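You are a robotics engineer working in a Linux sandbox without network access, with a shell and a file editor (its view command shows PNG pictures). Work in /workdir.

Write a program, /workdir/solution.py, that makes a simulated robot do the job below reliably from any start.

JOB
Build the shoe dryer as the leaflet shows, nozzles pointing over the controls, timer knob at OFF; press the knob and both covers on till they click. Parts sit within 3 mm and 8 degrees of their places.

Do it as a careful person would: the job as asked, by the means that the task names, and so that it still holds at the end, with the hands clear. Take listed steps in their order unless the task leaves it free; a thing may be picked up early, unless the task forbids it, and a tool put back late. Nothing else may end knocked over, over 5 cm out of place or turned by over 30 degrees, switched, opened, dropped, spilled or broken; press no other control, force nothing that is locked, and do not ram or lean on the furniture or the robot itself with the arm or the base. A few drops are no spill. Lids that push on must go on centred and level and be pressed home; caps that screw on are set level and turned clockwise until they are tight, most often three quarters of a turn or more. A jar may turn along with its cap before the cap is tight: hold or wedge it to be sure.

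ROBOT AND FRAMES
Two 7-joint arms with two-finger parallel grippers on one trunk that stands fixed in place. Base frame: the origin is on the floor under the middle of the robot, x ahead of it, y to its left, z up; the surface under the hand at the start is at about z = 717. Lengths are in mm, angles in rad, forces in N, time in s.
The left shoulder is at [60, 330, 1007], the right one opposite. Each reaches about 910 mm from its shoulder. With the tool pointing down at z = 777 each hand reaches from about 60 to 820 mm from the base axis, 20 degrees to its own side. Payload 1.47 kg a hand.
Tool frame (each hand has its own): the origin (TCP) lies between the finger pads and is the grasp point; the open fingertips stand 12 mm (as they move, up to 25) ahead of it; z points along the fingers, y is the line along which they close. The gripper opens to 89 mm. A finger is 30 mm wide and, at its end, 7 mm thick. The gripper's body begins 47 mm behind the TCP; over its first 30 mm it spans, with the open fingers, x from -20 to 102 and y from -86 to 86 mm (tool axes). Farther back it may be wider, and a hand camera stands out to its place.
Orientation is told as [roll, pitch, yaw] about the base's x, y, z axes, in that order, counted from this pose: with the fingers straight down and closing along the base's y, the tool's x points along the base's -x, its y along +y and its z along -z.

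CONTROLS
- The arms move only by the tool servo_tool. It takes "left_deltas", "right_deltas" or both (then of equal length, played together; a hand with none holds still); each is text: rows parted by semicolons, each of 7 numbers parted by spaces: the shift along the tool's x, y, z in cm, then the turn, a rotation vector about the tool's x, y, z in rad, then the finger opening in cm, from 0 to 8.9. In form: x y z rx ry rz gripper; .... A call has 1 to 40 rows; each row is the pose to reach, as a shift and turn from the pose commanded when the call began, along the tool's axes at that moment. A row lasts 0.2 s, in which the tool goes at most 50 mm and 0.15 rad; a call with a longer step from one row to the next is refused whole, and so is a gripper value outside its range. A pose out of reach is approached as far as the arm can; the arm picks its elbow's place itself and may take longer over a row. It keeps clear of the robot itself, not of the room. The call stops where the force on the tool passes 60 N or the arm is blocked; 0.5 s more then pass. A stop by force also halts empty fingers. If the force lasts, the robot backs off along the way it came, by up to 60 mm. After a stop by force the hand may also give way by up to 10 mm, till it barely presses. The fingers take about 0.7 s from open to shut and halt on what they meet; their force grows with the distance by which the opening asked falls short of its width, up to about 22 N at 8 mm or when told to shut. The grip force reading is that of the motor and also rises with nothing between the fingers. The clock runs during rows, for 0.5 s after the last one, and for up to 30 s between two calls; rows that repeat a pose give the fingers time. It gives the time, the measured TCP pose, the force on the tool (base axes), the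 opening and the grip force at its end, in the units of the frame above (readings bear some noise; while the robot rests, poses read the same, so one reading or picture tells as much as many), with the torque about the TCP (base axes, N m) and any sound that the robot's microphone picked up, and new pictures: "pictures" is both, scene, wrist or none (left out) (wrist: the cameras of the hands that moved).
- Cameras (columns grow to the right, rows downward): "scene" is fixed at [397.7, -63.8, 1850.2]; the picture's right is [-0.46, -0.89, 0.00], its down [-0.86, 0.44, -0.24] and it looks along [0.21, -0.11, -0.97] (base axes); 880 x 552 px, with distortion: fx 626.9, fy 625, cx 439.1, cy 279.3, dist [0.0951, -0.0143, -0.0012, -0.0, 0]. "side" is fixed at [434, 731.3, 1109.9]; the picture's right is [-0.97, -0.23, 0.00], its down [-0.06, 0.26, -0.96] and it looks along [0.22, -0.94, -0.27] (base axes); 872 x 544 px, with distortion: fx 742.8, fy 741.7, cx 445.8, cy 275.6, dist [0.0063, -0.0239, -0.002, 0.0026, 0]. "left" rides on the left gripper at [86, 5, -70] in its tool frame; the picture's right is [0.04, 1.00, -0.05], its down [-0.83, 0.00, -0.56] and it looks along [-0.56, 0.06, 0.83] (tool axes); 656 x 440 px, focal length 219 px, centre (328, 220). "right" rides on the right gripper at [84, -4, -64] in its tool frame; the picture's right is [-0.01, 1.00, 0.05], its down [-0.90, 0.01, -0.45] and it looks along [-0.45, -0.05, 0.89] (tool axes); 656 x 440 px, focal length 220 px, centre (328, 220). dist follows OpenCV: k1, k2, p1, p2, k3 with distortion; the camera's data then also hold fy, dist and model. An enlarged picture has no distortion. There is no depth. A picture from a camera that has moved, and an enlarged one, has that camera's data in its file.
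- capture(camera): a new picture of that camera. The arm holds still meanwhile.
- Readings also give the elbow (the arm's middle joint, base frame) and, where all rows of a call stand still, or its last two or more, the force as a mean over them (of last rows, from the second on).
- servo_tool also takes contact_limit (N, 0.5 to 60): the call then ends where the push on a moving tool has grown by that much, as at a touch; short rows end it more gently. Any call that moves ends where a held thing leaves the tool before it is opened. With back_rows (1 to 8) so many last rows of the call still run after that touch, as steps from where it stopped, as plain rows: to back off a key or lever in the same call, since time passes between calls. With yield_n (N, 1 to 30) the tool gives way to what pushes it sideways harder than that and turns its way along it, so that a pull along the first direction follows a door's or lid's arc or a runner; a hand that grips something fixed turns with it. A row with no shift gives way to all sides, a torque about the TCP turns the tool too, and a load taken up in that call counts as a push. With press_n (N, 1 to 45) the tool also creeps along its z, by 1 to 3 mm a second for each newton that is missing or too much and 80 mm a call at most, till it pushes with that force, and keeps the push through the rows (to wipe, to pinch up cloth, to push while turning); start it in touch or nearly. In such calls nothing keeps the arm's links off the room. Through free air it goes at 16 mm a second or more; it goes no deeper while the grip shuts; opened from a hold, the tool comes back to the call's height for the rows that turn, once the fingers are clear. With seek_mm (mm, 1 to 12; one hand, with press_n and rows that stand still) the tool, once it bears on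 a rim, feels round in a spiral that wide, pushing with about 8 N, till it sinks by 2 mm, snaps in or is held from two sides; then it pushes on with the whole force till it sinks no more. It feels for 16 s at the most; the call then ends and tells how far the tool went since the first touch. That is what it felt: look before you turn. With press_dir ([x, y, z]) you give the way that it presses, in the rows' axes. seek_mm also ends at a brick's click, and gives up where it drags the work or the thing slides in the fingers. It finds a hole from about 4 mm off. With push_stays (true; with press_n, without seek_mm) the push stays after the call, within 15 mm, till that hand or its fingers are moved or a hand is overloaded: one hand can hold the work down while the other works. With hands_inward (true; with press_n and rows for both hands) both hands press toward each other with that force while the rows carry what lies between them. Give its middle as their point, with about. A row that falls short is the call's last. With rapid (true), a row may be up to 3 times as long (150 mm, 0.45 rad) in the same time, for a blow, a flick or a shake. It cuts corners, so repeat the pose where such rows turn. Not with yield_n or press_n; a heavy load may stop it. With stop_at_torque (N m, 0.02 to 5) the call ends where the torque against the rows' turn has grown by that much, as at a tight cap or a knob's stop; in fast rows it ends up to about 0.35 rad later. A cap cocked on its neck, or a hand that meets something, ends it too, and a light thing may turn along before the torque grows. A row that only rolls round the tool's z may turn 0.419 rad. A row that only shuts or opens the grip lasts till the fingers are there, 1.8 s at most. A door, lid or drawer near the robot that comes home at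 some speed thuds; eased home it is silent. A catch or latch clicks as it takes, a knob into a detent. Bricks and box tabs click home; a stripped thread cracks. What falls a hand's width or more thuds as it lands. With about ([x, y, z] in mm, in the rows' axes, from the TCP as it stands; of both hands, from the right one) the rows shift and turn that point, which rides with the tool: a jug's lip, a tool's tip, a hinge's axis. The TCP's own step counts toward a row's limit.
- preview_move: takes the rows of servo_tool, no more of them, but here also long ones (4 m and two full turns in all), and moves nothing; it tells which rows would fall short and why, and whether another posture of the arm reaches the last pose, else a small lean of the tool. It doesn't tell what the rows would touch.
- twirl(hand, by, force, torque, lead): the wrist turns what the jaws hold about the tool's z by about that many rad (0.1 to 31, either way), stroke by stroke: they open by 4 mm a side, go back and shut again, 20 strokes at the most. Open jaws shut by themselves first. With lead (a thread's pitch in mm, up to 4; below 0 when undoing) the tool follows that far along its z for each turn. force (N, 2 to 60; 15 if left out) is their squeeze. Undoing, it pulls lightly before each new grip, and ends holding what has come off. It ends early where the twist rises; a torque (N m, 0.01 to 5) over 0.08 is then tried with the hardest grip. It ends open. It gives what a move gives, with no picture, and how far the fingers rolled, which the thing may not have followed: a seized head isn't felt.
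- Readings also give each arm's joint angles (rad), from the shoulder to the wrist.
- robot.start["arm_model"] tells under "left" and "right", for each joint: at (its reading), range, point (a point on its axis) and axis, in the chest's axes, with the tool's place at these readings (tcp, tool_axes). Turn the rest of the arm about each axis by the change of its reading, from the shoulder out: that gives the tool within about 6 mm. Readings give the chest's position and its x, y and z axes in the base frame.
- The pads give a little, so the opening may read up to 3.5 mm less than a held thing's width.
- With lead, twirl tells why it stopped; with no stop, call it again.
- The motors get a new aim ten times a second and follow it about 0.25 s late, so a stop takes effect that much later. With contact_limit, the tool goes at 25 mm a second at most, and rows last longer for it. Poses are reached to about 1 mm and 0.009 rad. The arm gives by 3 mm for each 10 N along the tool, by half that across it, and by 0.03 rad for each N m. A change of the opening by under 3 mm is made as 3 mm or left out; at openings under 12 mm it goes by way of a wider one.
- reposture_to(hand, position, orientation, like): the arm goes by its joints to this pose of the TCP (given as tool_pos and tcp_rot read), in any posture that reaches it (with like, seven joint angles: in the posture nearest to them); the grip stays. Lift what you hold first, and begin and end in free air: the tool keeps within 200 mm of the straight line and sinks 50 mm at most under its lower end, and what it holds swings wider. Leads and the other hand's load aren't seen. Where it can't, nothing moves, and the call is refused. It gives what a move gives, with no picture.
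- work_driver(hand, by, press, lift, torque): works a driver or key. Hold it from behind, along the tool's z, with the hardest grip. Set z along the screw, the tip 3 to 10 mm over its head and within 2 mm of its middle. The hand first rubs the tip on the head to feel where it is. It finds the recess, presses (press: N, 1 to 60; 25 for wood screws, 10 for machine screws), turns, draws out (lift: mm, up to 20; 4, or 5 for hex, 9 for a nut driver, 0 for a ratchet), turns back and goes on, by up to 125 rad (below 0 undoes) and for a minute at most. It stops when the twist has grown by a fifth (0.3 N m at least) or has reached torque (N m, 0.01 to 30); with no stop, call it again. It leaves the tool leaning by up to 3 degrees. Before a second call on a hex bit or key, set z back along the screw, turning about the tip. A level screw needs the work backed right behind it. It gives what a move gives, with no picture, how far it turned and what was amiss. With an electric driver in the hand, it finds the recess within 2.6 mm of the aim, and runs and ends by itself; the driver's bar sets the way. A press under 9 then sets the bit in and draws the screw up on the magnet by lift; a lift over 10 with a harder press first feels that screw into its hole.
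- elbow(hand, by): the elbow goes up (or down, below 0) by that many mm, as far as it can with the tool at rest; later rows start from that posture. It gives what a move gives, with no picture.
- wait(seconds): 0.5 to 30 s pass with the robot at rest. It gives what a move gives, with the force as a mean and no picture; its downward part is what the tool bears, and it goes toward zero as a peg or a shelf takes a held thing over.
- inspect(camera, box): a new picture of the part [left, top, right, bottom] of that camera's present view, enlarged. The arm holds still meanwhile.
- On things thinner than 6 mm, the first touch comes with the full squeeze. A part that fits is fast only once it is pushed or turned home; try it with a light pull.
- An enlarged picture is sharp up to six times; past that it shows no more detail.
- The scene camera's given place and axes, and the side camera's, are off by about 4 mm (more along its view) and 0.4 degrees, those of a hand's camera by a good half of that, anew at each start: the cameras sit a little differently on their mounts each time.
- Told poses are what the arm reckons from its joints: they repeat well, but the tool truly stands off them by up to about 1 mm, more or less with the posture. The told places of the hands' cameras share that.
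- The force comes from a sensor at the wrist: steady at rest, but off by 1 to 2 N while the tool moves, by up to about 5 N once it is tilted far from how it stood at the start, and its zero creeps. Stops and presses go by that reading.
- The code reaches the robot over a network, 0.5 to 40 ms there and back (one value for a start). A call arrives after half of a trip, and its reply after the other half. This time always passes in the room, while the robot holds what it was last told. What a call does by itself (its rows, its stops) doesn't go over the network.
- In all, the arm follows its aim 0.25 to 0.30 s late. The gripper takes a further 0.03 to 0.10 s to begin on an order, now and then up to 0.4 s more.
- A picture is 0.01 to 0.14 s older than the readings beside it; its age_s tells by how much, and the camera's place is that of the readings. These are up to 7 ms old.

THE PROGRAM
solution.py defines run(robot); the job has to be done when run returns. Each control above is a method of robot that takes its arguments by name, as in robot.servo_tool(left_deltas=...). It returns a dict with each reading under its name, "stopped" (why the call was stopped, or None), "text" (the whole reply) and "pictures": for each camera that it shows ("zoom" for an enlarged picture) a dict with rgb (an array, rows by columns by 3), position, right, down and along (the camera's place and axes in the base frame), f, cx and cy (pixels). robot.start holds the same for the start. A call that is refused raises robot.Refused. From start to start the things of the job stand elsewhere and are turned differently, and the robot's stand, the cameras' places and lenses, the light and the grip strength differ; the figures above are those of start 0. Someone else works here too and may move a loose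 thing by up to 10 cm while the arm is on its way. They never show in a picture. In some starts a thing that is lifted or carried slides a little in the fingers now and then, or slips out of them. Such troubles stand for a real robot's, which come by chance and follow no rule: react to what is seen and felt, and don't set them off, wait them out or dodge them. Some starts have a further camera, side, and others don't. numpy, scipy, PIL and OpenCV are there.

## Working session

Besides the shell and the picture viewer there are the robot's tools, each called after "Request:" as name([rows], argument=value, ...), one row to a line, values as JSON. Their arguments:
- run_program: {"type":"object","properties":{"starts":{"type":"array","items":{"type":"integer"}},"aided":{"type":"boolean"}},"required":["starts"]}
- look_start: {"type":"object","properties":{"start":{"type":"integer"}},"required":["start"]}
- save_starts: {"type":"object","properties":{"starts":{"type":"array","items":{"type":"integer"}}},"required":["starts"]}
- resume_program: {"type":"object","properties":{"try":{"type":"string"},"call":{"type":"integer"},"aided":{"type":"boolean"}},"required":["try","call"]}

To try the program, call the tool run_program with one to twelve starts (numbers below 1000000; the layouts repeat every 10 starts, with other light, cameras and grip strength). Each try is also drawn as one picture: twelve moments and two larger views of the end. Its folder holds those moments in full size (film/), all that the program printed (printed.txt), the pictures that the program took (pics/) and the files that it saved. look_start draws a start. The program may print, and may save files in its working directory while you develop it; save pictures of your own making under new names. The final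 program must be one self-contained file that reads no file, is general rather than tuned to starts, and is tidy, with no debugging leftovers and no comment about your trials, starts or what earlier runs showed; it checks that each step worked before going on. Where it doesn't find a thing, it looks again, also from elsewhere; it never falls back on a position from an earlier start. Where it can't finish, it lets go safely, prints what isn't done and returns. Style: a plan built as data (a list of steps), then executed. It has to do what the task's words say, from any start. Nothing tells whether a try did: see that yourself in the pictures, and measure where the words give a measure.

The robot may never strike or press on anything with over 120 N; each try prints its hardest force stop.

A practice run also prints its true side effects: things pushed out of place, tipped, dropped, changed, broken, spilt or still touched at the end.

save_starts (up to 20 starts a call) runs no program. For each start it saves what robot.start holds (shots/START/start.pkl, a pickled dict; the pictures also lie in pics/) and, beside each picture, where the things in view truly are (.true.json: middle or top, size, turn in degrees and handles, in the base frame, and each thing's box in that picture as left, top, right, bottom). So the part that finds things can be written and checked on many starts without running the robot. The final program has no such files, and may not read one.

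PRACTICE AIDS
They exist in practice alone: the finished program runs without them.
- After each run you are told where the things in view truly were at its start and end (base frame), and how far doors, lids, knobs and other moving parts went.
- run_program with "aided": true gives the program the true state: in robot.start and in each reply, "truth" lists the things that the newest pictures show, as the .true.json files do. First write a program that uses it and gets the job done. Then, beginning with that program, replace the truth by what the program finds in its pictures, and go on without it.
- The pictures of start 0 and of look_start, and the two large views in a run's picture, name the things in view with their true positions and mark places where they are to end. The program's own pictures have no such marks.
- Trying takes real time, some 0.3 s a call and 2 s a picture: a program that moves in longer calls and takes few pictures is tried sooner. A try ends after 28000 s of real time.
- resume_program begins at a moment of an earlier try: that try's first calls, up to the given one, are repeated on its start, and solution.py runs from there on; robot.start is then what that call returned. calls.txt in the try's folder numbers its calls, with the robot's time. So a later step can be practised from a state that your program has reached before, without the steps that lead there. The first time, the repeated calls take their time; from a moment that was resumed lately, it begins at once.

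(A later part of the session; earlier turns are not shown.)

```bash
cd /workdir && cat src/l_work.py && cat src/i_steps.py
```

```text
# ======================================================================================
# The work
# ======================================================================================

MOST_TURNS, MOST_FAILURES = 90, 10


class Worker:
    """Takes parts, puts them in place, and checks each of these acts."""

    def __init__(self, eyes, steps):
        self.eyes, self.bench, self.steps = eyes, eyes.bench, steps
        self.stumped = False    # whether the last turn found nothing to do, and took a closer look instead
        self.trying = []        # the tool poses of the move that is under way
        self.errand = None      # the last move, if it took a thing only part of the way to a place that is no seat

    def advance(self):
        """Does one thing toward one of the steps that are due."""
        bench, due, tasks = self.bench, due_steps(self.steps), []
        for step in due:
            things = [thing for thing in bench.loose() if thing.kind.name == step.part]
            goals = goals_for(step, self.steps, bench.base, things[0].kind)
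            tasks.append(([thing for thing in things if thing.pose is not None], goals))
            for thing, goal in itertools.product(*tasks[-1]):
                distance, angle = gap(thing.pose, goal.end)
                if distance < 0.5 * step.depth + 2 and angle < 0.2 and thing.checks < 2 + step.clicks:
                    return self.finish(self.eyes.go_near(thing), thing, goal)
        move = next(filter(None, self.moves_for(due, tasks)), None)
        self.stumped, self.errand = move is None, None
        if self.stumped:
            self.eyes.look_again([thing for thing in bench.loose() if any(step.part == thing.kind.name for step in due)])
            raise Trouble(f"no {due[0].part} could be found and taken")
        move = self.grip(move)
        if move.thing.clicked and gap(move.thing.pose, move.target.pose)[0] < 5:
            return self.turn(move)
        move = self.lift(move)
        if move.target not in move.goals and not move.goals[0].step:
            self.errand = move
        return self.put(move)

    def moves_for(self, due, tasks):
        """Moves toward the tasks, (things, goals), the best first; None for each that cannot be made."""
        bench, goals_of = self.bench, {thing: goals for things, goals in tasks[::-1] for thing in things}
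        if self.errand and self.errand.thing.pose is not None:
            yield best_move(bench, [self.errand.thing], self.errand.goals)
        for thing in bench.on_base():
            if thing in bench.loose() and not thing.clicked and thing.fetches < 4:
                thing.fetches += 1
                yield best_move(bench, [thing], [goal for things, goals in tasks if thing in things for goal in goals])
                yield best_move(bench, [thing], stations_for(bench, thing, True))
        if any(step.part == "long tube" for step in due):    # once fitted, the tubes are in the way and no rake is at hand
            for thing in bench.known():
                if (thing.kind.name in ("nozzle", "short tube") and not thing.fitted and thing.fetches < 4
                        and is_stranded(bench, thing, self.steps)):
                    thing.fetches += 1
                    places = goals_of.get(thing) or stations_for(bench, thing, True)
                    yield best_move(bench, [thing], places)
                    yield from remedies(bench, thing, places)
        for things, goals in tasks:
            yield best_move(bench, things, goals)
        if self.stumped:
            for moves in zip(*(remedies(bench, *task) for task in goals_of.items())):
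                yield from moves

    def grip(self, move):
        """Shuts the fingers on the thing. Gives the move as it stands after the looks from close by."""
        bench, thing = self.bench, move.thing
        for tolerance in (1.5, 3, 5, 5):
            tell_move(move)  #DEV
            self.trying = [thing.pose @ move.grasp]
            travel(bench, move.arm, thing.pose @ move.grasp @ pose(-Z * STAND_OFF), move.openings[0])
            self.eyes.look_closely(move.arm, thing)
            if np.dot(gap(thing.pose @ move.grasp, move.source.pose @ move.grasp), (1, 20)) > tolerance:
                move = self.plan(thing, move.goals)
            distance, angle = gap(move.arm.pose, thing.pose @ move.grasp @ pose(-Z * STAND_OFF))
            if distance < 12 and angle < 0.2:
                break
        else:
            raise Trouble(f"the {thing.kind.name} does not look the same twice")
        tell_move(move)  #DEV
        arm, goal = move.arm, thing.pose @ move.grasp
        arm.glide(goal @ pose(-Z * (STAND_OFF - 10)), 15, move.openings[0])
        arm.free_force = arm.force
        if arm.glide(goal @ inv(arm.pose) @ arm.aim, 4, contact_limit=5):
            if gap(arm.pose, goal)[0] > 3:
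                raise Trouble(f"the fingers met something on their way to the {thing.kind.name}")
            arm.glide(shifted(arm.aim, Z))
        arm.set_opening(move.width - 10)
        if arm.opening < arm.asked_opening + 3:
            raise Trouble(f"the fingers missed the {thing.kind.name}")
        thing.pose, thing.fitted = arm.pose @ inv(move.grasp), False
        arm.hold(thing)
        return move

    def turn(self, move):
        """A part that has clicked would take the base along if it were lifted, so it is only turned in its seat."""
        arm, thing, spot = move.arm, move.thing, move.target
        arm.glide(turned(arm.aim, Z * rotvec(spot.pose[:3, :3] @ thing.pose[:3, :3].T), thing.middle), stop_at_torque=0.2)
        self.let_go(arm, move.openings[1])
        thing.checks, self.trying = 0, []
        self.finish(arm, thing, spot)

    def lift(self, move):
        """Lifts the gripped thing clear. Gives the move as it stands after a look at it."""
        arm, thing, below = move.arm, move.thing, move.arm.aim
        if arm.glide(shifted(below, Z * move.source.rise), 5, contact_limit=20) or (arm.free_force - arm.force)[2] > 2.5:
            arm.glide(below, 3)
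            self.let_go(arm, move.openings[0])
            raise Trouble(f"the {thing.kind.name} is caught")
        self.eyes.look_in_hand(arm)
        distance, angle = gap(inv(arm.load_pose), move.grasp)
        return self.plan(thing, move.goals) if distance > 3 or angle > 0.08 else move

    def plan(self, thing, goals):
        move = best_move(self.bench, [thing], goals)
        if move is None:
            raise Trouble(f"the {thing.kind.name} cannot be put in place as it lies")
        return move

    def put(self, move):
        arm, thing, spot = move.arm, move.thing, move.target
        self.trying.append(spot.pose @ inv(arm.load_pose))
        travel(self.bench, arm, shifted(self.trying[-1], Z * spot.rise))
        arm.clicked = False
        for attempt in range(3):
            seat, photos = self.eyes.seat_as_seen(arm, spot)
            self.eyes.look_in_hand(arm, photos[:1])
            if self.lower(arm, seat, spot, feel=attempt > 0):
                break
            arm.glide(shifted(arm.pose, Z * (seat[2, 3] + spot.rise - thing.pose[2, 3])), 5, contact_limit=25)
        else:
            raise Trouble(f"the {thing.kind.name} does not go into its seat")
        if spot.drag is not None:
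            return self.rake(arm, spot)
        self.let_go(arm, move.openings[1], spot.fall)
        self.bench.tried.append((self.trying[0], 1))
        thing.checks, thing.clicked, self.trying = 0, arm.clicked, []
        return spot.step and self.finish(arm, thing, spot)

    def lower(self, arm, seat, spot, feel):
        """Lowers the load onto or into its seat. Tells whether it is far enough in to be let go."""
        def height():
            return arm.load.pose[2, 3] - seat[2, 3]

        arm.settle_at(shifted(seat, Z * (spot.depth + 4)) @ inv(arm.load_pose))
        beyond = 0 if spot.short else 1.5
        if spot.host is None:
            arm.glide(shifted(arm.aim, -Z * (height() + beyond)), 1.5, contact_limit=3)
            return height() < 5
        for _ in range(5):
            before = height()
            arm.glide(shifted(arm.aim, -Z * (before + beyond)), 2, contact_limit=6)
            log('  lowered', before, height())  #DEV
            stuck = before - height() < 0.7
            if stuck and feel and height() > spot.depth - 4:
                feel = False
                arm.push_down(10, seek_mm=4)
                log('  sought', height())  #DEV
            elif stuck or height() < 2.5:
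                break
        return height() < (2.5 if spot.short else np.clip(0.45 * spot.depth, 2, 7))

    def let_go(self, arm, opening, fall=None):
        self.eyes.handled += [arm.load.corners] if arm.load else []
        arm.load = None
        if length(arm.force) > 5:
            arm.follow([arm.pose])
        arm.set_opening(max(opening, arm.opening + 4) if fall is None else arm.opening + 6)
        if fall is not None:
            arm.glide(shifted(arm.aim, 20 * fall), 3)
        arm.glide(arm.aim @ pose(-Z * STAND_OFF), 10)

    def finish(self, arm, thing, spot):
        """Checks a part in its seat, and presses it home where it has to click or stands proud."""
        name, step = thing.kind.name, spot.step
        thing.checks += 1
        aside, above, angle = self.eyes.misfit(arm, thing, spot)
        if aside < 4 and angle < 0.15 and (above > 1.8 or aside > 1.8 or (step.clicks and not thing.clicked)):
            arm = self.press(thing, step.clicks)
            aside, above, angle = self.eyes.misfit(arm, thing, spot)
        if aside > 4 or angle > 0.1:
            thing.checks += 2
            raise Trouble(f"the {name} sits askew")
        if aside > 2.5 or above > (2.2 if thing.checks < 2 else 2.9):
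            raise Trouble(f"the {name} is not home")
        if step.clicks and not thing.clicked and (thing.checks < 2 or above > 1):
            raise Trouble(f"the {name} has not clicked")
        log('FITTED', name, thing.clicked)  #DEV
        thing.pose, thing.fitted, thing.checks, step.thing = spot.end, True, 0, thing

    def press(self, thing, till_it_clicks):
        """Presses on the thing with shut fingers. Gives the arm that did it."""
        arm, touch = touch_on(self.bench, thing)
        travel(self.bench, arm, shifted(touch, Z * 10) @ pose(-Z * 15), 0)
        arm.clicked = False
        arm.glide(shifted(touch, Z * 10), 5, contact_limit=3)
        arm.glide(shifted(touch, -Z * 12), 2.5, contact_limit=3)
        for force in (16, 26, 33, 39, 45) if till_it_clicks else (10 * thing.checks,):
            if arm.push_down(force, slant=0.2 if thing.checks % 2 else 0.1) or arm.clicked:
                break
        arm.glide(shifted(touch, Z * 5), 12)
        arm.glide(shifted(touch, Z * 25) @ pose(-Z * 20), 12)
        thing.clicked |= arm.clicked
        return arm

    def rake(self, arm, spot):
        """Draws the tube that the hand holds along, and then puts it away."""
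        tube = arm.load
        arm.glide(shifted(arm.aim, spot.drag), 4, contact_limit=8)
        arm.glide(shifted(arm.aim, Z * spot.rise), 5)
        seats = [goal for step in due_steps(self.steps) if step.part == tube.kind.name
                 for goal in goals_for(step, self.steps, self.bench.base, tube.kind)]
        self.put(self.plan(tube, seats or stations_for(self.bench, tube, True)))

    def recover(self):
        """Notes the move that failed, sets down what a hand holds, and draws the hands back from the work."""
        self.bench.tried, self.trying = self.bench.tried + [(T, 3) for T in self.trying], []
        for arm in self.bench.arms:
            if arm.load:
                with contextlib.suppress(Trouble):
                    if move := best_move(self.bench, [arm.load], stations_for(self.bench, arm.load, True)):
                        self.put(move)
            with contextlib.suppress(Trouble):
                if arm.load:
                    arm.glide(shifted(arm.aim, -Z * self.bench.above_floor(arm.load.corners).min()), 4, contact_limit=4)
            if gap(arm.pose, arm.home)[0] > 15 and (arm.load or Room(self.bench, arm).freedom(arm.pose[None], arm.opening)[0] < 6):
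                self.let_go(arm, arm.opening + 10)


def execute(worker, steps):
    """Works through the steps in the leaflet's order; a step that has come undone is done again."""
    failures = done = 0
    for turn in itertools.count():
        try:
            worker.eyes.review()
            before, done = done, sum(step.done for step in steps)
            if done > before:
                failures, worker.bench.tried = 0, []
            checkpoint(worker, turn)  #DEV
            if done == len(steps) or failures >= MOST_FAILURES or turn >= MOST_TURNS:
                return
            worker.advance()
        except Exception as trouble:    # whatever went wrong, the hands must not stay in the work
            if not isinstance(trouble, Trouble): log('CRASH', __import__('traceback').format_exc())  #DEV
            print(f"Trying anew: {trouble}.")
            log('TROUBLE', trouble)  #DEV
            worker.recover()
            if (failures := failures + 1) > MOST_FAILURES:
                return


def look_round(robot):
    """Gives eyes that know the work place, or None."""
    arms = [Arm(robot, side) for side in HANDS]
    for arm in arms:
        arm.go_home_first()
    for _ in range(3):
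        try:
            eyes = Eyes(robot, arms)
            eyes.survey()
            return eyes
        except Exception as trouble:
            log('CRASH', __import__('traceback').format_exc())  #DEV
            print(f"Looking anew: {trouble}.")
    return None


def run(robot):
    robot = Counting(robot)  #DEV
    if resumed(robot): return  #DEV
    steps = leaflet_steps()
    if eyes := look_round(robot):
        execute(Worker(eyes, steps), steps)
    left = [step.part for step in steps if not step.done]
    print(f"Not fitted: {', '.join(left)}." if left else "The shoe dryer is built.")


# ======================================================================================
# The leaflet's steps
# ======================================================================================

@dataclass(eq=False)
class Step:
    picture: int            # the leaflet's number; steps of one picture may be done in any order
    part: str
    place: tuple            # of the part's foot, in the base's frame
    depth: float            # how far it goes into or over what takes it
    clicks: bool = False
    thing: Thing = None     # the part that sits there

    @property
    def done(self):
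        return self.thing is not None and self.thing.fitted

    def seat(self, base):
        return base.pose @ pose(np.multiply(self.place, base.kind.scale))


def leaflet_steps():
    tubes = list(zip(["long tube", "long tube", "short tube", "short tube"], SPIGOTS))
    lowest_first = [tubes[k] for k in (2, 3, 1, 0)]
    return [
        Step(2, "cedar block", (*POCKET, -POCKET_DEPTH), POCKET_DEPTH),
        Step(2, "fan wheel", (*WELL, -WELL_DEPTH), WELL_DEPTH),
        Step(3, "air filter", (*WELL, -FILTER_PLUG), FILTER_PLUG),
        Step(4, "timer knob", (*SHAFT, 0), 10, clicks=True),
        Step(4, "cedar cover", (*POCKET, 0), 13, clicks=True),
        Step(4, "intake cover", (*WELL, 0), 12, clicks=True),
        *(Step(5, "drip cup", (*at, 0), SPIGOT_HEIGHT) for at in (SPIGOTS[k] for k in (2, 1, 3, 0))),
        *(Step(6, name, (*at, CUP_FLOOR), SPIGOT_HEIGHT - CUP_FLOOR) for name, at in lowest_first),
        *(Step(7, "nozzle", (*at, CUP_FLOOR + TUBE_LENGTH[name] - NOZZLE_PLUG), NOZZLE_PLUG) for name, at in lowest_first),
    ]


def due_steps(steps):
    """The open steps of the first picture that has any."""
    first = min(step.picture for step in steps if not step.done)
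    return [step for step in steps if step.picture == first and not step.done]
```

```bash
cd /workdir && cat src/k_eyes.py && cat src/d_edges.py | sed -n 60,165p
```

```text
# ======================================================================================
# Keeping track of where things are
# ======================================================================================

TOLD_TABLE_HEIGHT = 717.0
CONTENTS = {"nozzle": 4, "drip cup": 4, "air filter": 1, "fan wheel": 1, "intake cover": 1, "long tube": 2,
            "short tube": 2, "cedar cover": 1, "cedar block": 1, "timer knob": 1, "holder": 4, "peg": 4}
SIGHT, HIGH_SIGHT = unit([-0.5, 0, 1]), unit([-0.25, 0, 1])     # lines of sight in the tool frame


class Eyes:
    """Takes the pictures, and keeps the bench true to them."""

    def __init__(self, robot, arms):
        self.robot, self.arms = robot, arms
        self.correction, self.palette = np.eye(4), None
        self.handled = []       # the corners of parts as they were taken or let go since the last review
        self.sought = []        # parts that were looked for all over, in vain
        self.overview = Photo(take_picture(robot, "scene", None))
        self.bench = Bench(arms, find_board(self.overview, TOLD_TABLE_HEIGHT + BOARD_THICKNESS))

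    def from_scene(self, region):
        picture = mosaic(self.robot, "scene", self.overview, region.corners(), 3)
        return Photo(picture, self.correction, [arm.screen() for arm in self.arms], palette=self.palette)

    def region(self, centre, half):
        return Slab(pose([*centre[:2], self.bench.board.z], self.bench.board.pose[:3, :3]), np.ones(2) * half)

    @property
    def everywhere(self):
        return Slab(self.bench.board.pose, self.bench.board.half + [180, 120])

    def go_and_see(self, arm, target, distances, bonus, sight=SIGHT):
        room = Room(self.bench, arm)
        for T in itertools.islice(room.viewpoints(target, distances, sight, 0, bonus), 5):
            if room.route(arm.aim, T, 0):
                travel(self.bench, arm, T, 0)
                return True
        return False

    def go_near(self, thing):
        """Brings a hand's camera close to the thing, and gives that arm."""
        for arm in sorted(self.arms, key=lambda a: length(a.shoulder - thing.middle)):
            if self.go_and_see(arm, thing.middle, [170, 210, 260], lambda sights, _: -sights[:, 2]):
                return arm
        raise Trouble(f"no hand can get a look at the {thing.kind.name}")

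    # ---- the first look round

    def survey(self):
        """Measures the base, the cameras and the kit's scale; finds the parts and what stands round them."""
        bench, shape = self.bench, Shape(*base_form(), spacing=2.5)
        guess = find_base(self.overview, bench.board, shape)
        views, rounds = [], []
        for arm in self.arms:
            views += [(arm.side, photo) for photo in self.views_of_base(arm, guess[:3, 3])]
            rounds += [(arm.side, photos) for photos in self.views_round_board(arm)]
        rest(bench, self.arms)
        self.overview = Photo(take_picture(self.robot, "scene", None))
        whole = self.from_scene(self.everywhere)
        views += [(side, photo) for side, photos in rounds for photo in photos]
        views.append(("scene", whole.crop(apply(guess, shape.corners), 50)))
        sightings = [(camera, photo, locate_base(photo, shape, guess)) for camera, photo in views
                     if photo.open_to(apply(guess, shape.corners)).mean() > 0.7]
        log('sightings', [(c[0], round(float(f.support), 2)) for c, _, f in sightings])  #DEV
        sightings = [(camera, photo, fit) for camera, photo, fit in sightings
                     if (fit.support > 0.7 and fit.doubt < 1) or camera == "scene"]
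        if len(sightings) < 3:
            raise Trouble("the hands' cameras do not show the base")
        base_pose, scale, corrections = calibrate(sightings, guess)

        self.correction = corrections["scene"]
        for photo in (self.overview, whole):
            photo.correct(self.correction)
        for camera, photo in views:
            photo.correct(corrections[camera])
        kinds = make_kinds(scale)
        bench.board = find_board(self.overview, base_pose[2, 3] - scale * BASE_HEIGHT)
        bench.base = Thing(kinds["base"], base_pose)
        bench.things = [bench.base] + [Thing(kinds[name]) for name, count in CONTENTS.items() for _ in range(count)]
        self.palette = whole.palette = Palette([whole], bench.deck, bench.board)
        for arm in self.arms:
            own = [photo for side, photo in views if side == arm.side] or [whole]
            arm.correction, arm.palette = corrections[arm.side], Palette(own, bench.deck, bench.board)

        points = np.vstack([np.zeros((0, 3))] + [edge_points(photos[0], photos[1:]) for _, photos in rounds])
        bench.note_leaflet(points)
        keep('survey', self, whole, points)  #DEV
        find_missing(bench, whole, self.everywhere, bench.things)
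        bench.note_clutter(points)
        self.search_by_hand(bench.missing())
        self.sought = bench.missing()
        bench.note_clutter(points)
        snap('survey', [from_above(whole, self.everywhere, 0.8)], bench.bodies(), bench.bodies())  #DEV

    def views_of_base(self, arm, target):
        turns = []

        def novelty(sights, rotations):
            apart = [np.minimum(length(rotvec(rotations @ R.T)), 1.5) + 2 * np.minimum(length(sights - R @ SIGHT), 0.6)
                     for R in turns]
            return 3 * np.min(apart, 0) if turns else 0

        while len(turns) < 3 and self.go_and_see(arm, target, [240, 280, 330, 390], novelty):
            turns.append(arm.pose[:3, :3])
            yield arm.photo()

    def views_round_board(self, arm):
        """Groups of four photos of the board's ends and of its far side, each taken a little apart."""
        board = self.bench.board
        for side, far in [(-1, 0), (0, 1), (1, 0)]:
            target = apply(board.pose, [side * (board.half[0] + 60), far * board.half[1], 110])
            wanted = unit(board.pose[:3, :3] @ [0.55 * side, 0.6, -1])
            if arm is min(self.arms, key=lambda a: length(a.shoulder - target)) and self.go_and_see(
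                    arm, target, [420, 490, 570], lambda sights, _: -5 * length(sights - wanted), HIGH_SIGHT):
                first, back = arm.aim, unit((arm.shoulder - arm.aim[:3, 3]) * [1, 1, 0])
                inward = np.cross(Z, back) * np.sign(np.cross(Z, back) @ (board.pose - first)[:3, 3])
                photos = [arm.photo()]
                for offset in (60 * back, 60 * back + 60 * inward, 15 * back + 60 * inward):
                    travel(self.bench, arm, shifted(first, offset))
                    photos.append(arm.photo())
                yield photos[2:] + photos[:2]

    # ---- from above

    def review(self):
        """With the arms at rest, looks closely at all that has changed since the last time."""
        bench = self.bench
        rest(bench, self.arms)
        self.follow_base()
        before, self.overview = self.overview, Photo(take_picture(self.robot, "scene", None), self.correction)
        change = np.log((self.overview.blurred(1.1) + 15) / (before.blurred(1.1) + 15))
        inside = outline_mask(self.overview, self.everywhere.corners())
        changed = (np.abs(change - np.median(change[inside], 0)).max(2) > 0.11) & inside
        while self.handled:
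            changed |= outline_mask(self.overview, self.handled.pop())
        count, labels = cv2.connectedComponents(cv2.dilate(changed.astype(np.uint8), disc(31)))
        places = []
        for patch in (changed & (labels == label) for label in range(1, count)):
            if patch.sum() > 12:
                points = apply(inv(bench.board.pose), self.overview.on_level(pixels_of(patch), bench.board.z))
                middle = apply(bench.board.pose, (points.min(0) + points.max(0)) / 2)
                region = self.region(middle, np.ptp(points[:, :2], axis=0) / 2 + 60)
                places.append((self.from_scene(region), region))
                for thing in bench.known():
                    if thing.kind.grips and patch[silhouette(self.overview, *thing.body)].mean() > 0.05:
                        self.check_from_above(thing, places[-1][0])
        for photo, region in places:
            find_missing(bench, photo, region, bench.things)
            snap('review', [photo], bench.bodies(), bench.bodies())  #DEV
        if lost := [thing for thing in bench.missing() if thing not in self.sought]:
            self.look_again(lost)
        self.sought = bench.missing()

    def follow_base(self):
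        """The base stands loose on the board. Finds it again, however far it has been pushed."""
        bench, (shape, T) = self.bench, self.bench.base.body
        level = spring((30, 30, 0.01), (0.01, 0.01, 10))
        near = [(np.zeros(3), 0)]
        far = sorted(((np.array([x, y, 0]), yaw) for x, y in itertools.product(range(-108, 109, 18), repeat=2)
                      for yaw in (0, 0.2, -0.2, 0.4, -0.4) if np.hypot(x, y) < 115),
                     key=lambda push: length(push[0]) + 200 * abs(push[1]))
        for margin, pushes, reaches in [(25, near, (12, 8, 5, 3)), (140, far, (40, 28, 20, 14, 10, 7, 5, 3))]:
            photo = self.from_scene(Slab(T, bench.deck.half + margin))
            coarse = photo.crop(apply(T, shape.corners), margin, 1.0)
            for shift, yaw in pushes:
                fit = fit_shape(shape, shifted(T, shift) @ spin(yaw), [coarse], level, reaches=reaches)
                riders = [(thing.kind.shape, fit.pose @ inv(T) @ thing.pose) for thing in bench.known() if thing.fitted]
                best = fit_shape(shape, fit.pose, [photo], level, riders, (3, 2, 1.5, 1)) if fit.support > 0.3 else fit
                if best.support > 0.65:
                    log('  base', best.support, (best.pose - T)[:3, 3], np.degrees(gap(best.pose, T)[1]))  #DEV
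                    if np.dot(gap(best.pose, T), (1, 100)) > 1.2:
                        bench.move_base(best.pose)
                    return
        raise Trouble("the base is not in sight")

    def check_from_above(self, thing, photo):
        fit = fit_at_rest(self.bench, thing.kind, thing.pose, photo, (thing,), fit_part if thing.fitted else fit_from_around)
        log('  review', thing.kind.name, thing.fitted, fit.support, fit.seen, (fit.pose - thing.pose)[:3, 3])  #DEV
        if fit.seen < 3 * thing.kind.shape.radius:
            return
        if fit.support < (0.3 if thing.fitted else 0.55):
            thing.pose, thing.fitted = None, False
        elif not thing.fitted and np.dot(gap(fit.pose, thing.pose), (1, 20)) > 3:
            thing.pose = fit.pose
        elif length(apply(fit.pose, thing.kind.shape.middle) - thing.middle) > 3:
            thing.fitted = False

    def search_by_hand(self, things):
        """Looks all over with the hands' cameras till every thing is found; first where the resting arms hide most."""
        bench = self.bench
        targets = apply(bench.board.pose, [[*bench.board.half * place, 20]
                                           for place in itertools.product((-1, -0.5, 0, 0.5, 1), (-0.6, 0.6))])
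        for target in sorted(targets, key=lambda target: min(length(arm.shoulder - target) for arm in self.arms)):
            if all(thing.pose is not None for thing in things):
                break
            arm = min(self.arms, key=lambda a: length(a.shoulder - target))
            region = self.region(target, 150)
            if self.go_and_see(arm, target, [300, 360, 420], lambda sights, _: -4 * sights[:, 2], HIGH_SIGHT):
                find_missing(bench, arm.photo(region.corners()), region, things)
        rest(bench, self.arms)

    def look_again(self, things):
        """Takes a fresh and close look at things that could not be found or taken."""
        for thing in things:
            with contextlib.suppress(Trouble):
                if thing.pose is not None:
                    self.look_closely(self.go_near(thing), thing)
        if any(thing.pose is None for thing in things):
            rest(self.bench, self.arms)
            find_missing(self.bench, self.from_scene(self.everywhere), self.everywhere, things)
            self.search_by_hand(things)

    # ---- from the hand

    def look_closely(self, arm, thing):
        """Brings the pose of a loose thing up to date from the hand's camera."""
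        bench, kind, middle = self.bench, thing.kind, thing.middle
        self.handled.append(thing.corners)
        photo = arm.photo(thing.corners, 30)
        unsure = [offset for offset in np.outer([-12, -6, 6, 12, 18, 24], unit(self.overview.eye - middle))
                  if bench.sunk(kind.shape, shifted(thing.pose, offset)) < 4]
        fit = fit_from_around(kind, thing.pose, [photo], bench.bodies((thing,)), rest_spring(lift=2, tilt=5), unsure)
        log('  close', kind.name, fit.support, fit.seen, fit.doubt, (fit.pose - thing.pose)[:3, 3], show(fit.pose), snap('close', [photo], [(kind.shape, fit.pose)], bench.bodies((thing,))), vs_truth(arm, kind, fit.pose))  #DEV
        if fit.seen < 70:
            return
        thing.pose = None
        if fit.support < 0.75 or not kind.lies_as_usual(fit.pose):
            least = max(fit.support - 0.02 * (not kind.lies_as_usual(fit.pose)), 0.65)
            find_missing(bench, photo, self.region(middle, 30 + 2 * kind.shape.radius), [thing], least)
        if thing.pose is None and fit.support > (0.65 if thing.doubtful else 0.5):
            thing.pose, thing.doubtful = shifted(fit.pose, Z * bench.sunk(kind.shape, fit.pose)), False
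        if thing.pose is None:
            bench.phantoms.append((kind, middle))
            raise Trouble(f"the {kind.name} is not where it was seen")

    def look_in_hand(self, arm, more_photos=()):
        """Brings the pose of what the hand holds up to date."""
        thing = arm.load
        photos, others = [arm.photo(thing.corners, 12), *more_photos], self.bench.bodies((thing,))
        pads, axes = apply(arm.pose, Z * (fingertips(arm.opening) - 6)), arm.pose[:3, :3]
        stiffness = spring((3, 1, 3), (2, 6, 2), axes)
        best = fit_part(thing.kind, thing.pose, photos, others, stiffness, (3, 2, 1.5, 1, 0.7))
        slips = [(0 * Y, 0 * Y, 0.88)] + [(Y * size, 0 * Y, 0.88) for size in (0.1, -0.1)]
        slips += [(0 * Y, way * size, 0.8) for size in (6, -6) for way in (Z, X)]
        slips += [(way * size, 0 * Y, 0.72) for size in (0.22, -0.22, 0.45, -0.45) for way in (Y, X)]
        for turn, shift, good_enough in slips:
            if best.support < good_enough:
                start = shifted(turned(thing.pose, axes @ turn, pads), axes @ shift)
                fit = fit_part(thing.kind, start, photos, others, stiffness / 9, (6, 4, 3, 2, 1.5, 1, 0.7))
                best = fit if fit.support > best.support + 0.02 else best
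        log('  in hand', thing.kind.name, best.support, best.seen, best.doubt, (best.pose - thing.pose)[:3, 3] @ axes, np.degrees(rotvec(best.pose[:3, :3] @ thing.pose[:3, :3].T) @ axes), snap('hand', photos[:1], [(thing.kind.shape, best.pose)], others), vs_truth(arm, thing.kind, best.pose))  #DEV
        if best.support > 0.4:
            thing.pose = best.pose
            arm.hold(thing)

    def seat_as_seen(self, arm, spot):
        """The spot's pose as this hand's camera shows it now, and the photos."""
        if spot.host is None:
            return spot.pose, []
        photos = [arm.photo(spot.pose[None, :3, 3] + Z * spot.depth, 50), arm.photo()]
        for give, reaches in [(1.5, (3, 2, 1.5, 1, 0.7)), (8, (9, 6, 4, 3, 2, 1.5, 1, 0.7))]:
            fit = fit_shape(*spot.host.body, photos, spring((give, give, 1), (0.4, 0.4, 0.7 * give)),
                            self.bench.bodies((spot.host,)), reaches)
            if fit.support > 0.75 or fit.seen < 60:
                break
        seat = fit.pose @ inv(spot.host.pose) @ spot.pose
        log('  seat', spot.host.kind.name, fit.support, fit.seen, fit.doubt, (seat - spot.pose)[:3, 3], np.degrees(rotvec(seat[:3, :3] @ spot.pose[:3, :3].T)), snap('seat', photos[:1], [(spot.host.kind.shape, fit.pose)], self.bench.bodies((spot.host,))))  #DEV
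        if fit.support < 0.45 and fit.seen > 60:
            raise Trouble(f"the {spot.host.kind.name} is not where it was seen")
        return seat, photos

    def misfit(self, arm, thing, spot):
        """How a part that was let go lies off its seat: aside, above, and in its angle."""
        seat, photos = self.seat_as_seen(arm, replace(spot, host=self.bench.base))
        seat, others = shifted(seat, -Z * spot.short), self.bench.bodies((thing,))
        photos[1] = arm.photo(thing.corners, 15)
        fit = max((fit_part(thing.kind, T, photos, others, spring((0.7, 0.7, 5), (2, 2, 6)), (3, 2, 1.5, 1, 0.7))
                   for T in (seat, thing.pose)), key=lambda fit: fit.support)
        off = inv(seat) @ fit.pose
        turn = rotvec(off[:3, :3]) * [1, 1, thing.kind.turns == 1 or not thing.kind.is_round]
        shift = apply(fit.pose, thing.kind.shape.middle) - apply(seat, thing.kind.shape.middle)
        log('  misfit', thing.kind.name, fit.support, fit.seen, shift, np.degrees(turn), snap('fitted', photos[1:], [(thing.kind.shape, fit.pose)], others), vs_truth(arm, thing.kind, fit.pose))  #DEV
        if fit.support < 0.35 and fit.seen > 60:
            thing.pose = None
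            raise Trouble(f"the {thing.kind.name} is not in its seat")
        thing.pose = spot.end @ off
        return length(shift[:2]), shift[2], length(turn)
        """For each line point, the nearest good edge within reach (mm).

        Gives the normal of the plane through the eye and that edge, and the edge's clearness.
        """
        points, tangents = apply(T, shape.points[index]), shape.tangents[index] @ T[:3, :3].T
        pixels = self.project(points)
        along = unit(self.project(points + 0.1 * tangents) - pixels)
        across = along[:, ::-1] * [1, -1]
        aside = unit(np.cross(points - self.eye, tangents))
        per_mm = np.abs(np.sum((self.project(points + aside) - pixels) * across, 1))
        step = np.maximum(reach * per_mm / 8, 0.3)
        sigma = max(0.8, 0.8 * np.median(step))
        slots = np.arange(-9, 10)
        centres = pixels[:, None] + (step[:, None] * slots)[..., None] * across[:, None]
        image = self.blurred(sigma)

        def tone(ahead, beside):
            at = (centres + sigma * (ahead * along + beside * across)[:, None]).astype(np.float32)
            return cv2.remap(image, at, None, cv2.INTER_LINEAR, borderMode=cv2.BORDER_REPLICATE)

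        a, b, c, d = tone(1.5, 1), tone(-1.5, 1), tone(1.5, -1), tone(-1.5, -1)
        level = (a + d).mean(1, keepdims=True) / 2 + 18
        rise, drift = (a + b - c - d) / (2 * level) @ OPPONENT.T, (a + c - b - d) / (3 * level) @ OPPONENT.T
        strength = np.maximum(length(rise) - length(drift), 0)
        strength *= shape.shade[index, None] * rise[..., 0] >= 0
        before, here, after = strength[:, :-2], strength[:, 1:-1], strength[:, 2:]
        clearness = here ** 2 / (here ** 2 + 0.035 ** 2) * ((here >= before) & (here > after))
        best = np.argmax(clearness * here ** 0.35 * np.exp(-0.5 * (slots[1:-1] / 5.5) ** 2), 1)
        rows = np.arange(len(index))
        before, here, after = before[rows, best], here[rows, best], after[rows, best]
        fine = np.clip((after - before) / np.maximum(2 * (2 * here - before - after), 1e-6), -0.5, 0.5)
        found = pixels + ((slots[1:-1][best] + fine) * step)[:, None] * across
        return unit(np.cross(self.rays(found), tangents)), clearness[rows, best]

    def grain(self, point):
        """The size of a pixel at this point."""
        return self.local(point)[2] / self.f


@dataclass
class Fit:
    pose: np.ndarray
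    support: float = 0.0    # share of the lines in sight that lie on an edge
    weakest: float = 0.0    # that share among the lines of the direction in which it is least
    seen: float = 0.0       # length of the lines in sight
    doubt: float = np.inf   # standard error of the place, in its worst direction


def nudged(T, step, about):
    return shifted(turned(T, step[3:], about), step[:3])


def edge_support(shape, T, photos, lines, least_slack=0.55):
    good, total = np.zeros((2, 1 + len(BALL)))
    for photo, (index, trust) in zip(photos, lines):
        if len(index):
            slack = max(least_slack, 1.1 * photo.grain(T[:3, 3]), photo.error)
            planes, clearness = photo.match(shape, T, index, 1.8 * slack)
            miss = np.sum(planes * (apply(T, shape.points[index]) - photo.eye), 1)
            ways = unit(np.cross(BALL, apply(T, shape.middle) - photo.eye))
            weights = np.vstack([trust, trust * (ways @ planes.T) ** 4])
            good += weights @ (clearness / (1 + (miss / slack) ** 4))
            total += weights.sum(1)
    shares = good / np.maximum(total, 1.0)
    return Fit(T, shares[0], shares.min(), total[0] * shape.spacing)


def fit_shape(shape, T, photos, stiffness, others=(), reaches=(4, 2.5, 1.5, 1, 0.7), prior=None):
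    """Moves the pose T till the shape's lines lie on the photos' edges.

    A spring of this 6 x 6 stiffness (shift of the middle, then turn) ties it to the prior.
    """
    prior = T if prior is None else prior
    lines, lines_at, information = None, T, stiffness
    for reach in reaches:
        if lines is None or np.dot(gap(T, lines_at), (1, 40)) > 2:
            lines, lines_at = [photo.lines_of(shape, T, others) for photo in photos], T
        found = [(shape.points[index], trust, *photo.match(shape, T, index, reach), photo)
                 for photo, (index, trust) in zip(photos, lines) if len(index)]
        if not found:
            break
        own = np.vstack([f[0] for f in found])
        planes = np.vstack([f[2] for f in found])
        levels = np.concatenate([f[2] @ f[4].eye for f in found])
        noise = np.concatenate([np.full(len(f[0]), np.hypot(f[4].error, 0.5 * f[4].grain(T[:3, 3]))) for f in found])
        trust = np.concatenate([f[1] * f[3] for f in found]) * shape.spacing / 8 / noise ** 2
        for width in (0.6, 0.4, 0.3):
            points, middle = apply(T, own), apply(T, shape.middle)
            miss = np.sum(planes * points, 1) - levels
            weight = trust / (1 + (miss / np.maximum(width * reach, 1.5 * noise)) ** 2) ** 2 / max(1, reach) ** 2
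            slope = np.hstack([planes, np.cross(points - middle, planes)])
            strain = np.r_[middle - apply(prior, shape.middle), rotvec(T[:3, :3] @ prior[:3, :3].T)]
            information = slope.T @ (slope * weight[:, None]) + stiffness
            T = nudged(T, -np.linalg.solve(information, slope.T @ (weight * miss) + stiffness @ strain), middle)
    if lines is None or np.dot(gap(T, lines_at), (1, 40)) > 1:
        lines = [photo.lines_of(shape, T, others) for photo in photos]
    fit = edge_support(shape, T, photos, lines)
    fit.doubt = np.sqrt(np.linalg.eigvalsh(np.linalg.inv(information)[:3, :3]).max())
    return fit


def spring(shift, turn, axes=np.eye(3)):
    """Stiffness for these standard errors (mm, degrees) along and about the given axes."""
    frame = np.kron(np.eye(2), axes)
    errors = np.r_[np.broadcast_to(shift, 3), np.radians(np.broadcast_to(turn, 3))]
    return frame @ np.diag(errors ** -2.0) @ frame.T
```

```bash
cd /workdir && cat src/c_kit.py | sed -n 1,208p
```

```text
# ======================================================================================
# The kit. Sizes are those of a kit of scale 1; the scale is measured on the dryer's base.
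# A part's origin is the middle of its foot; the base's is the middle of its top face,
# with x along the row of spigots and y from the controls toward the spigots.
# ======================================================================================

BASE_SIZE, BASE_HEIGHT = np.array([289.1, 144.4]), 45.7
BOARD_THICKNESS = 8.0
SPIGOTS = [(k * 71.35, 35.8) for k in (-1.5, -0.5, 0.5, 1.5)]
SPIGOT_HEIGHT, HOLDER_HEIGHT = 24.1, 14.8
WELL, POCKET, SHAFT = (0.0, -36.6), (86.65, -36.55), (-86.7, -36.55)
WELL_WIDTH, WELL_DEPTH, POCKET_DEPTH = 44.4, 30.2, 9.2
CUP_FLOOR, FILTER_PLUG, NOZZLE_PLUG = 3.3, 2.6, 15.7
TUBE_LENGTH = {"short tube": 76.7, "long tube": 134.6}
BALL = unit([v for v in itertools.product((-1, 0, 1), repeat=3) if any(v)])


def rounded(width, depth, z, corner):
    return oblong(width, depth, z, corner, per_corner=3)


def spigot(width, depth, height, x=0.0, y=0.0):
    steps = [(0, 0), (0, height - 3.4), (2.8, height)]
    return loft([oblong(width - less, depth - less, z, 0, x, y) for less, z in steps])


def lathed(profile, at=(0, 0), bored=False):
    return loft([circle(diameter, z, *at) for diameter, z in profile], bored)


def base_form():
    body = loft([oblong(*BASE_SIZE, z, 11.7, per_corner=8) for z in (-42.4, -0.1)]
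                + [circle(WELL_WIDTH, z, *WELL) for z in (0, -WELL_DEPTH)])
    shaft = lathed([(5.6, 0), (5.6, 8), (3.6, 10)], SHAFT)
    spindle = lathed([(5, -WELL_DEPTH), (5, -12), (3, -10)], WELL)
    marks = [(oblong(15.3, 9.5, SPIGOT_HEIGHT + 0.1, 0, *at), -1) for at in SPIGOTS]
    marks.append((oblong(35.7, 24.1, 0, 0, *POCKET), -1))
    return [body, shaft, spindle] + [spigot(23.3, 17.4, SPIGOT_HEIGHT, *at) for at in SPIGOTS], marks


def fan_form():
    wheel = lathed([(40.5, 0), (40.5, 1.9), (13.6, 1.9), (13.6, 26), (5.4, 26), (5.4, 0)], bored=True)
    blades = [loft([apply(spin(k * np.pi / 6), oblong(11.2, 1.1, z, 0, 13.6, 3.84)) for z in (1.9, 12.5)])
              for k in range(12)]
    return [wheel] + blades, []


def cedar_form():
    steps = [(1.4, 0), (0, 1.9), (0, 20.5), (3.5, 22.2)]
    return [loft([oblong(34.5 - less, 23 - less, z) for less, z in steps])], []


def filter_form():
    body = lathed([(41, 0), (43.5, FILTER_PLUG), (48.2, FILTER_PLUG), (48.2, 13.2), (45.8, 14.4)])
    return [body], [(circle(40.5, 14.4), 1)]


def knob_form():
    body = lathed([(6, 9), (6, 0), (30.6, 0), (30.6, 10.9), (28.9, 16.4), (27.4, 17.3)])
    return [body], [(oblong(2.6, 11.6, 17.7, 0, 0, 7.7), 1)]


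def intake_form():
    body = lathed([(49, 12.5), (49, 0), (54.9, 0), (54.9, 16.3), (53.3, 17.4)])
    rings = [(circle(11.54 + 10.58 * k + 2.64 * side, 17.5), -side) for k in range(4) for side in (-1, 1)]
    return [body], rings


def lid_form():
    steps = [(35.3, 23.8, 13), (35.3, 23.8, 0), (41.3, 29.8, 0), (41.3, 29.8, 16.4), (40.2, 28.7, 17)]
    return [loft([oblong(*step) for step in steps])], [(oblong(2.4, 19.35, 17.1, 0, 6.75 * k), -1) for k in range(-2, 3)]


def cup_form():
    wall = [circle(*step) for step in [(53.9, 0), (53.9, 12.5), (48.9, 12.5), (48.9, 2.9)]]
    hole = [oblong(24.2, 18.3, z, 0.05, per_corner=8) for z in (2.9, 0)]
    return [loft(wall + hole, bored=True)], []


def tube_form(height):
    steps = [(28.9, 23, 0, 2.6), (28.9, 23, height, 2.6), (24, 18.2, height, 0.05), (24, 18.2, 0, 0.05)]
    bores = [(oblong(24, 18.2, height), -1), (oblong(24, 18.2, 0)[::-1], -1)]
    return [loft([rounded(*step) for step in steps], bored=True)], bores


def nozzle_form():
    neck = [(20.5, 14.6, 0.4, 0.05), (23.3, 17.5, 3.4, 0.05), (23.3, 17.5, 16.3, 0.05),
            (25.9, 20.2, 16.3, 1), (28.9, 23.2, 18.6, 3.6), (28.9, 23.2, 35.3, 3.6)]
    head = [(14.7, 5.7, 47.6, 2.1), (16.9, -14.7, 64.6, 2.2), (17.3, -34.3, 66.2, 2), (12.3, -36.1, 70.9, 3.9),
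            (12.6, -47.1, 75.1, 1.2)]
    points = np.vstack([[side * x, y, z] + radius * BALL for x, y, z, radius in head for side in (1, -1)])
    slits = [(oblong(3.1, 8.3, 75.8, 0, 5.77 * k, -44.1), -1) for k in (-1.5, -0.5, 0.5, 1.5)]
    return [topped([rounded(*step) for step in neck], points)], slits


def holder_form():
    steps = [(40.3, 34.2, 0), (40.3, 34.2, HOLDER_HEIGHT), (24.1, 18.2, HOLDER_HEIGHT), (24.1, 18.2, 0)]
    return [loft([oblong(*step) for step in steps], bored=True)], []


@dataclass
class Grip:
    """Two parallel faces to pinch: the closing axis, their distance, and their extent along the other two axes."""
    axis: np.ndarray
    width: float
    across: tuple
    height: tuple


@dataclass(eq=False)
class Kind:
    name: str
    colour: str
    form: tuple
    turns: int                                  # like positions in a full turn about z
    usual: list                                 # own directions that commonly point down
    unusual: list = field(default_factory=list)
    grips: list = field(default_factory=list)
    is_round: bool = False                      # gripped alike from all sides

    def scaled(self, scale):
        solids, marks = self.form
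        self.scale = scale
        self.shape = Shape([(v * scale, f) for v, f in solids], [(r * scale, s) for r, s in marks],
                           spacing=2.5 if self.name == "base" else 1.6)
        self.rests = [self._rest(down) for down in self.usual + self.unusual]
        return self

    def _rest(self, down):
        """The pose, on the plane z = 0 and centred on the origin, of lying with about this side down."""
        shape, down = self.shape, unit(down)
        if abs(down).max() < 1:
            facets = ConvexHull(shape.corners - shape.weight_at).equations
            feet = -facets[:, 3:] * facets[:, :3]
            stable = facets[(feet @ facets[:, :3].T + facets[:, 3]).max(1) < 0.01, :3]
            down = stable[np.argmax(stable @ down)]
        return self.grounded(rot(swing(down, -Z)))

    def sides(self):
        """Own directions all round, evenly spread; those that look alike only once."""
        step, period = np.clip(7 / self.shape.radius, 0.2, 0.35), 2 * np.pi / self.turns
        return [rot(Z * azimuth) @ rot(Y * slope)[:, 2] for slope in np.arange(step / 2, np.pi, step)
                for azimuth in np.linspace(0, period, int(period * np.sin(slope) / step + 1), endpoint=False)]

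    def lies_as_usual(self, T):
        return any(rest[2, :3] @ T[2, :3] > 0.8 for rest in self.rests[:len(self.usual)])

    def grounded(self, rotation):
        T = pose(rotation=rotation)
        return shifted(T, -np.r_[apply(T, self.shape.middle)[:2], apply(T, self.shape.corners)[:, 2].min()])


def tube_kind(name):
    top = TUBE_LENGTH[name]
    spans = [(top - 24, top), (top - 44, top - 20), (20, 44), (0, 24)]
    grips = [grip for span in spans for grip in (Grip(X, 28.9, (-9, 9), span), Grip(Y, 23, (-12, 12), span))]
    grips += [Grip(Z, top, (-13.5, 13.5), (-10.5, 10.5))] if name == "short tube" else []
    return Kind(name, "grey", tube_form(top), 2, [-Z], [X, Y], grips)


def make_kinds(scale):
    kinds = [
        Kind("base", "white", base_form(), 1, [-Z]),
        Kind("drip cup", "blue", cup_form(), 2, [-Z], [Z, X, Y], [Grip(X, 53.9, (0, 0), (0, 12.5))], True),
        Kind("air filter", "green", filter_form(), 24, [-Z], [Z, Y], [Grip(X, 48.2, (0, 0), (2.6, 13.2))], True),
        Kind("nozzle", "red", nozzle_form(), 1, [-Z, (0, -0.87, -0.5), (1, 0, -0.1), (-1, 0, -0.1)],
             [(0, 0.64, 0.77)],
             [Grip(X, 38.6, (-34.1, -14.6), (65.3, 65.3)), Grip(X, 28.9, (-8, 8), (18.6, 35.1)),
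              Grip(Y, 23.2, (-11, 11), (18.6, 35.1))]),
        Kind("fan wheel", "red", fan_form(), 12, [-Z], [(0, 0.7, 0.7), (0, 1, 0.1)],
             [Grip(X, 13.6, (0, 0), (13.5, 26)), Grip(X, 40.5, (0, 0), (0, 6))], True),
        Kind("intake cover", "grey", intake_form(), 24, [-Z], [Z, Y], [Grip(X, 54.9, (0, 0), (0, 16.3))], True),
        Kind("cedar cover", "grey", lid_form(), 2, [-Z], [Z, X, Y],
             [Grip(X, 41.3, (-14, 14), (0, 16.4)), Grip(Y, 29.8, (-20, 20), (0, 16.4))]),
        tube_kind("long tube"),
        tube_kind("short tube"),
        Kind("cedar block", "red", cedar_form(), 2, [-Z], [X, Y],
             [Grip(X, 34.5, (-11, 11), (2, 20.5)), Grip(Y, 23, (-17, 17), (2, 20.5))]),
        Kind("timer knob", "black", knob_form(), 1, [-Z], [Z, Y], [Grip(X, 30.6, (0, 0), (0, 14.5))], True),
        Kind("holder", "wood", holder_form(), 2, [-Z]),
        Kind("peg", "wood", ([spigot(22, 16.2, 13.5)], []), 2, [-Z]),
    ]
    return {kind.name: kind.scaled(scale) for kind in kinds}


@dataclass(eq=False)
class Thing:
    kind: Kind
    pose: np.ndarray = None     # None while its place is not known
    fitted: bool = False
    doubtful: bool = False      # whether it was only just made out there
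    checks: int = 0             # how often it was checked in its seat since it was put there
    clicked: bool = False
    fetches: int = 0            # how often it was to be brought into the open ahead of its turn

    @property
    def middle(self):
        return apply(self.pose, self.kind.shape.middle)

    @property
    def body(self):
        return self.kind.shape, self.pose

    @property
    def corners(self):
        return apply(self.pose, self.kind.shape.corners)
```

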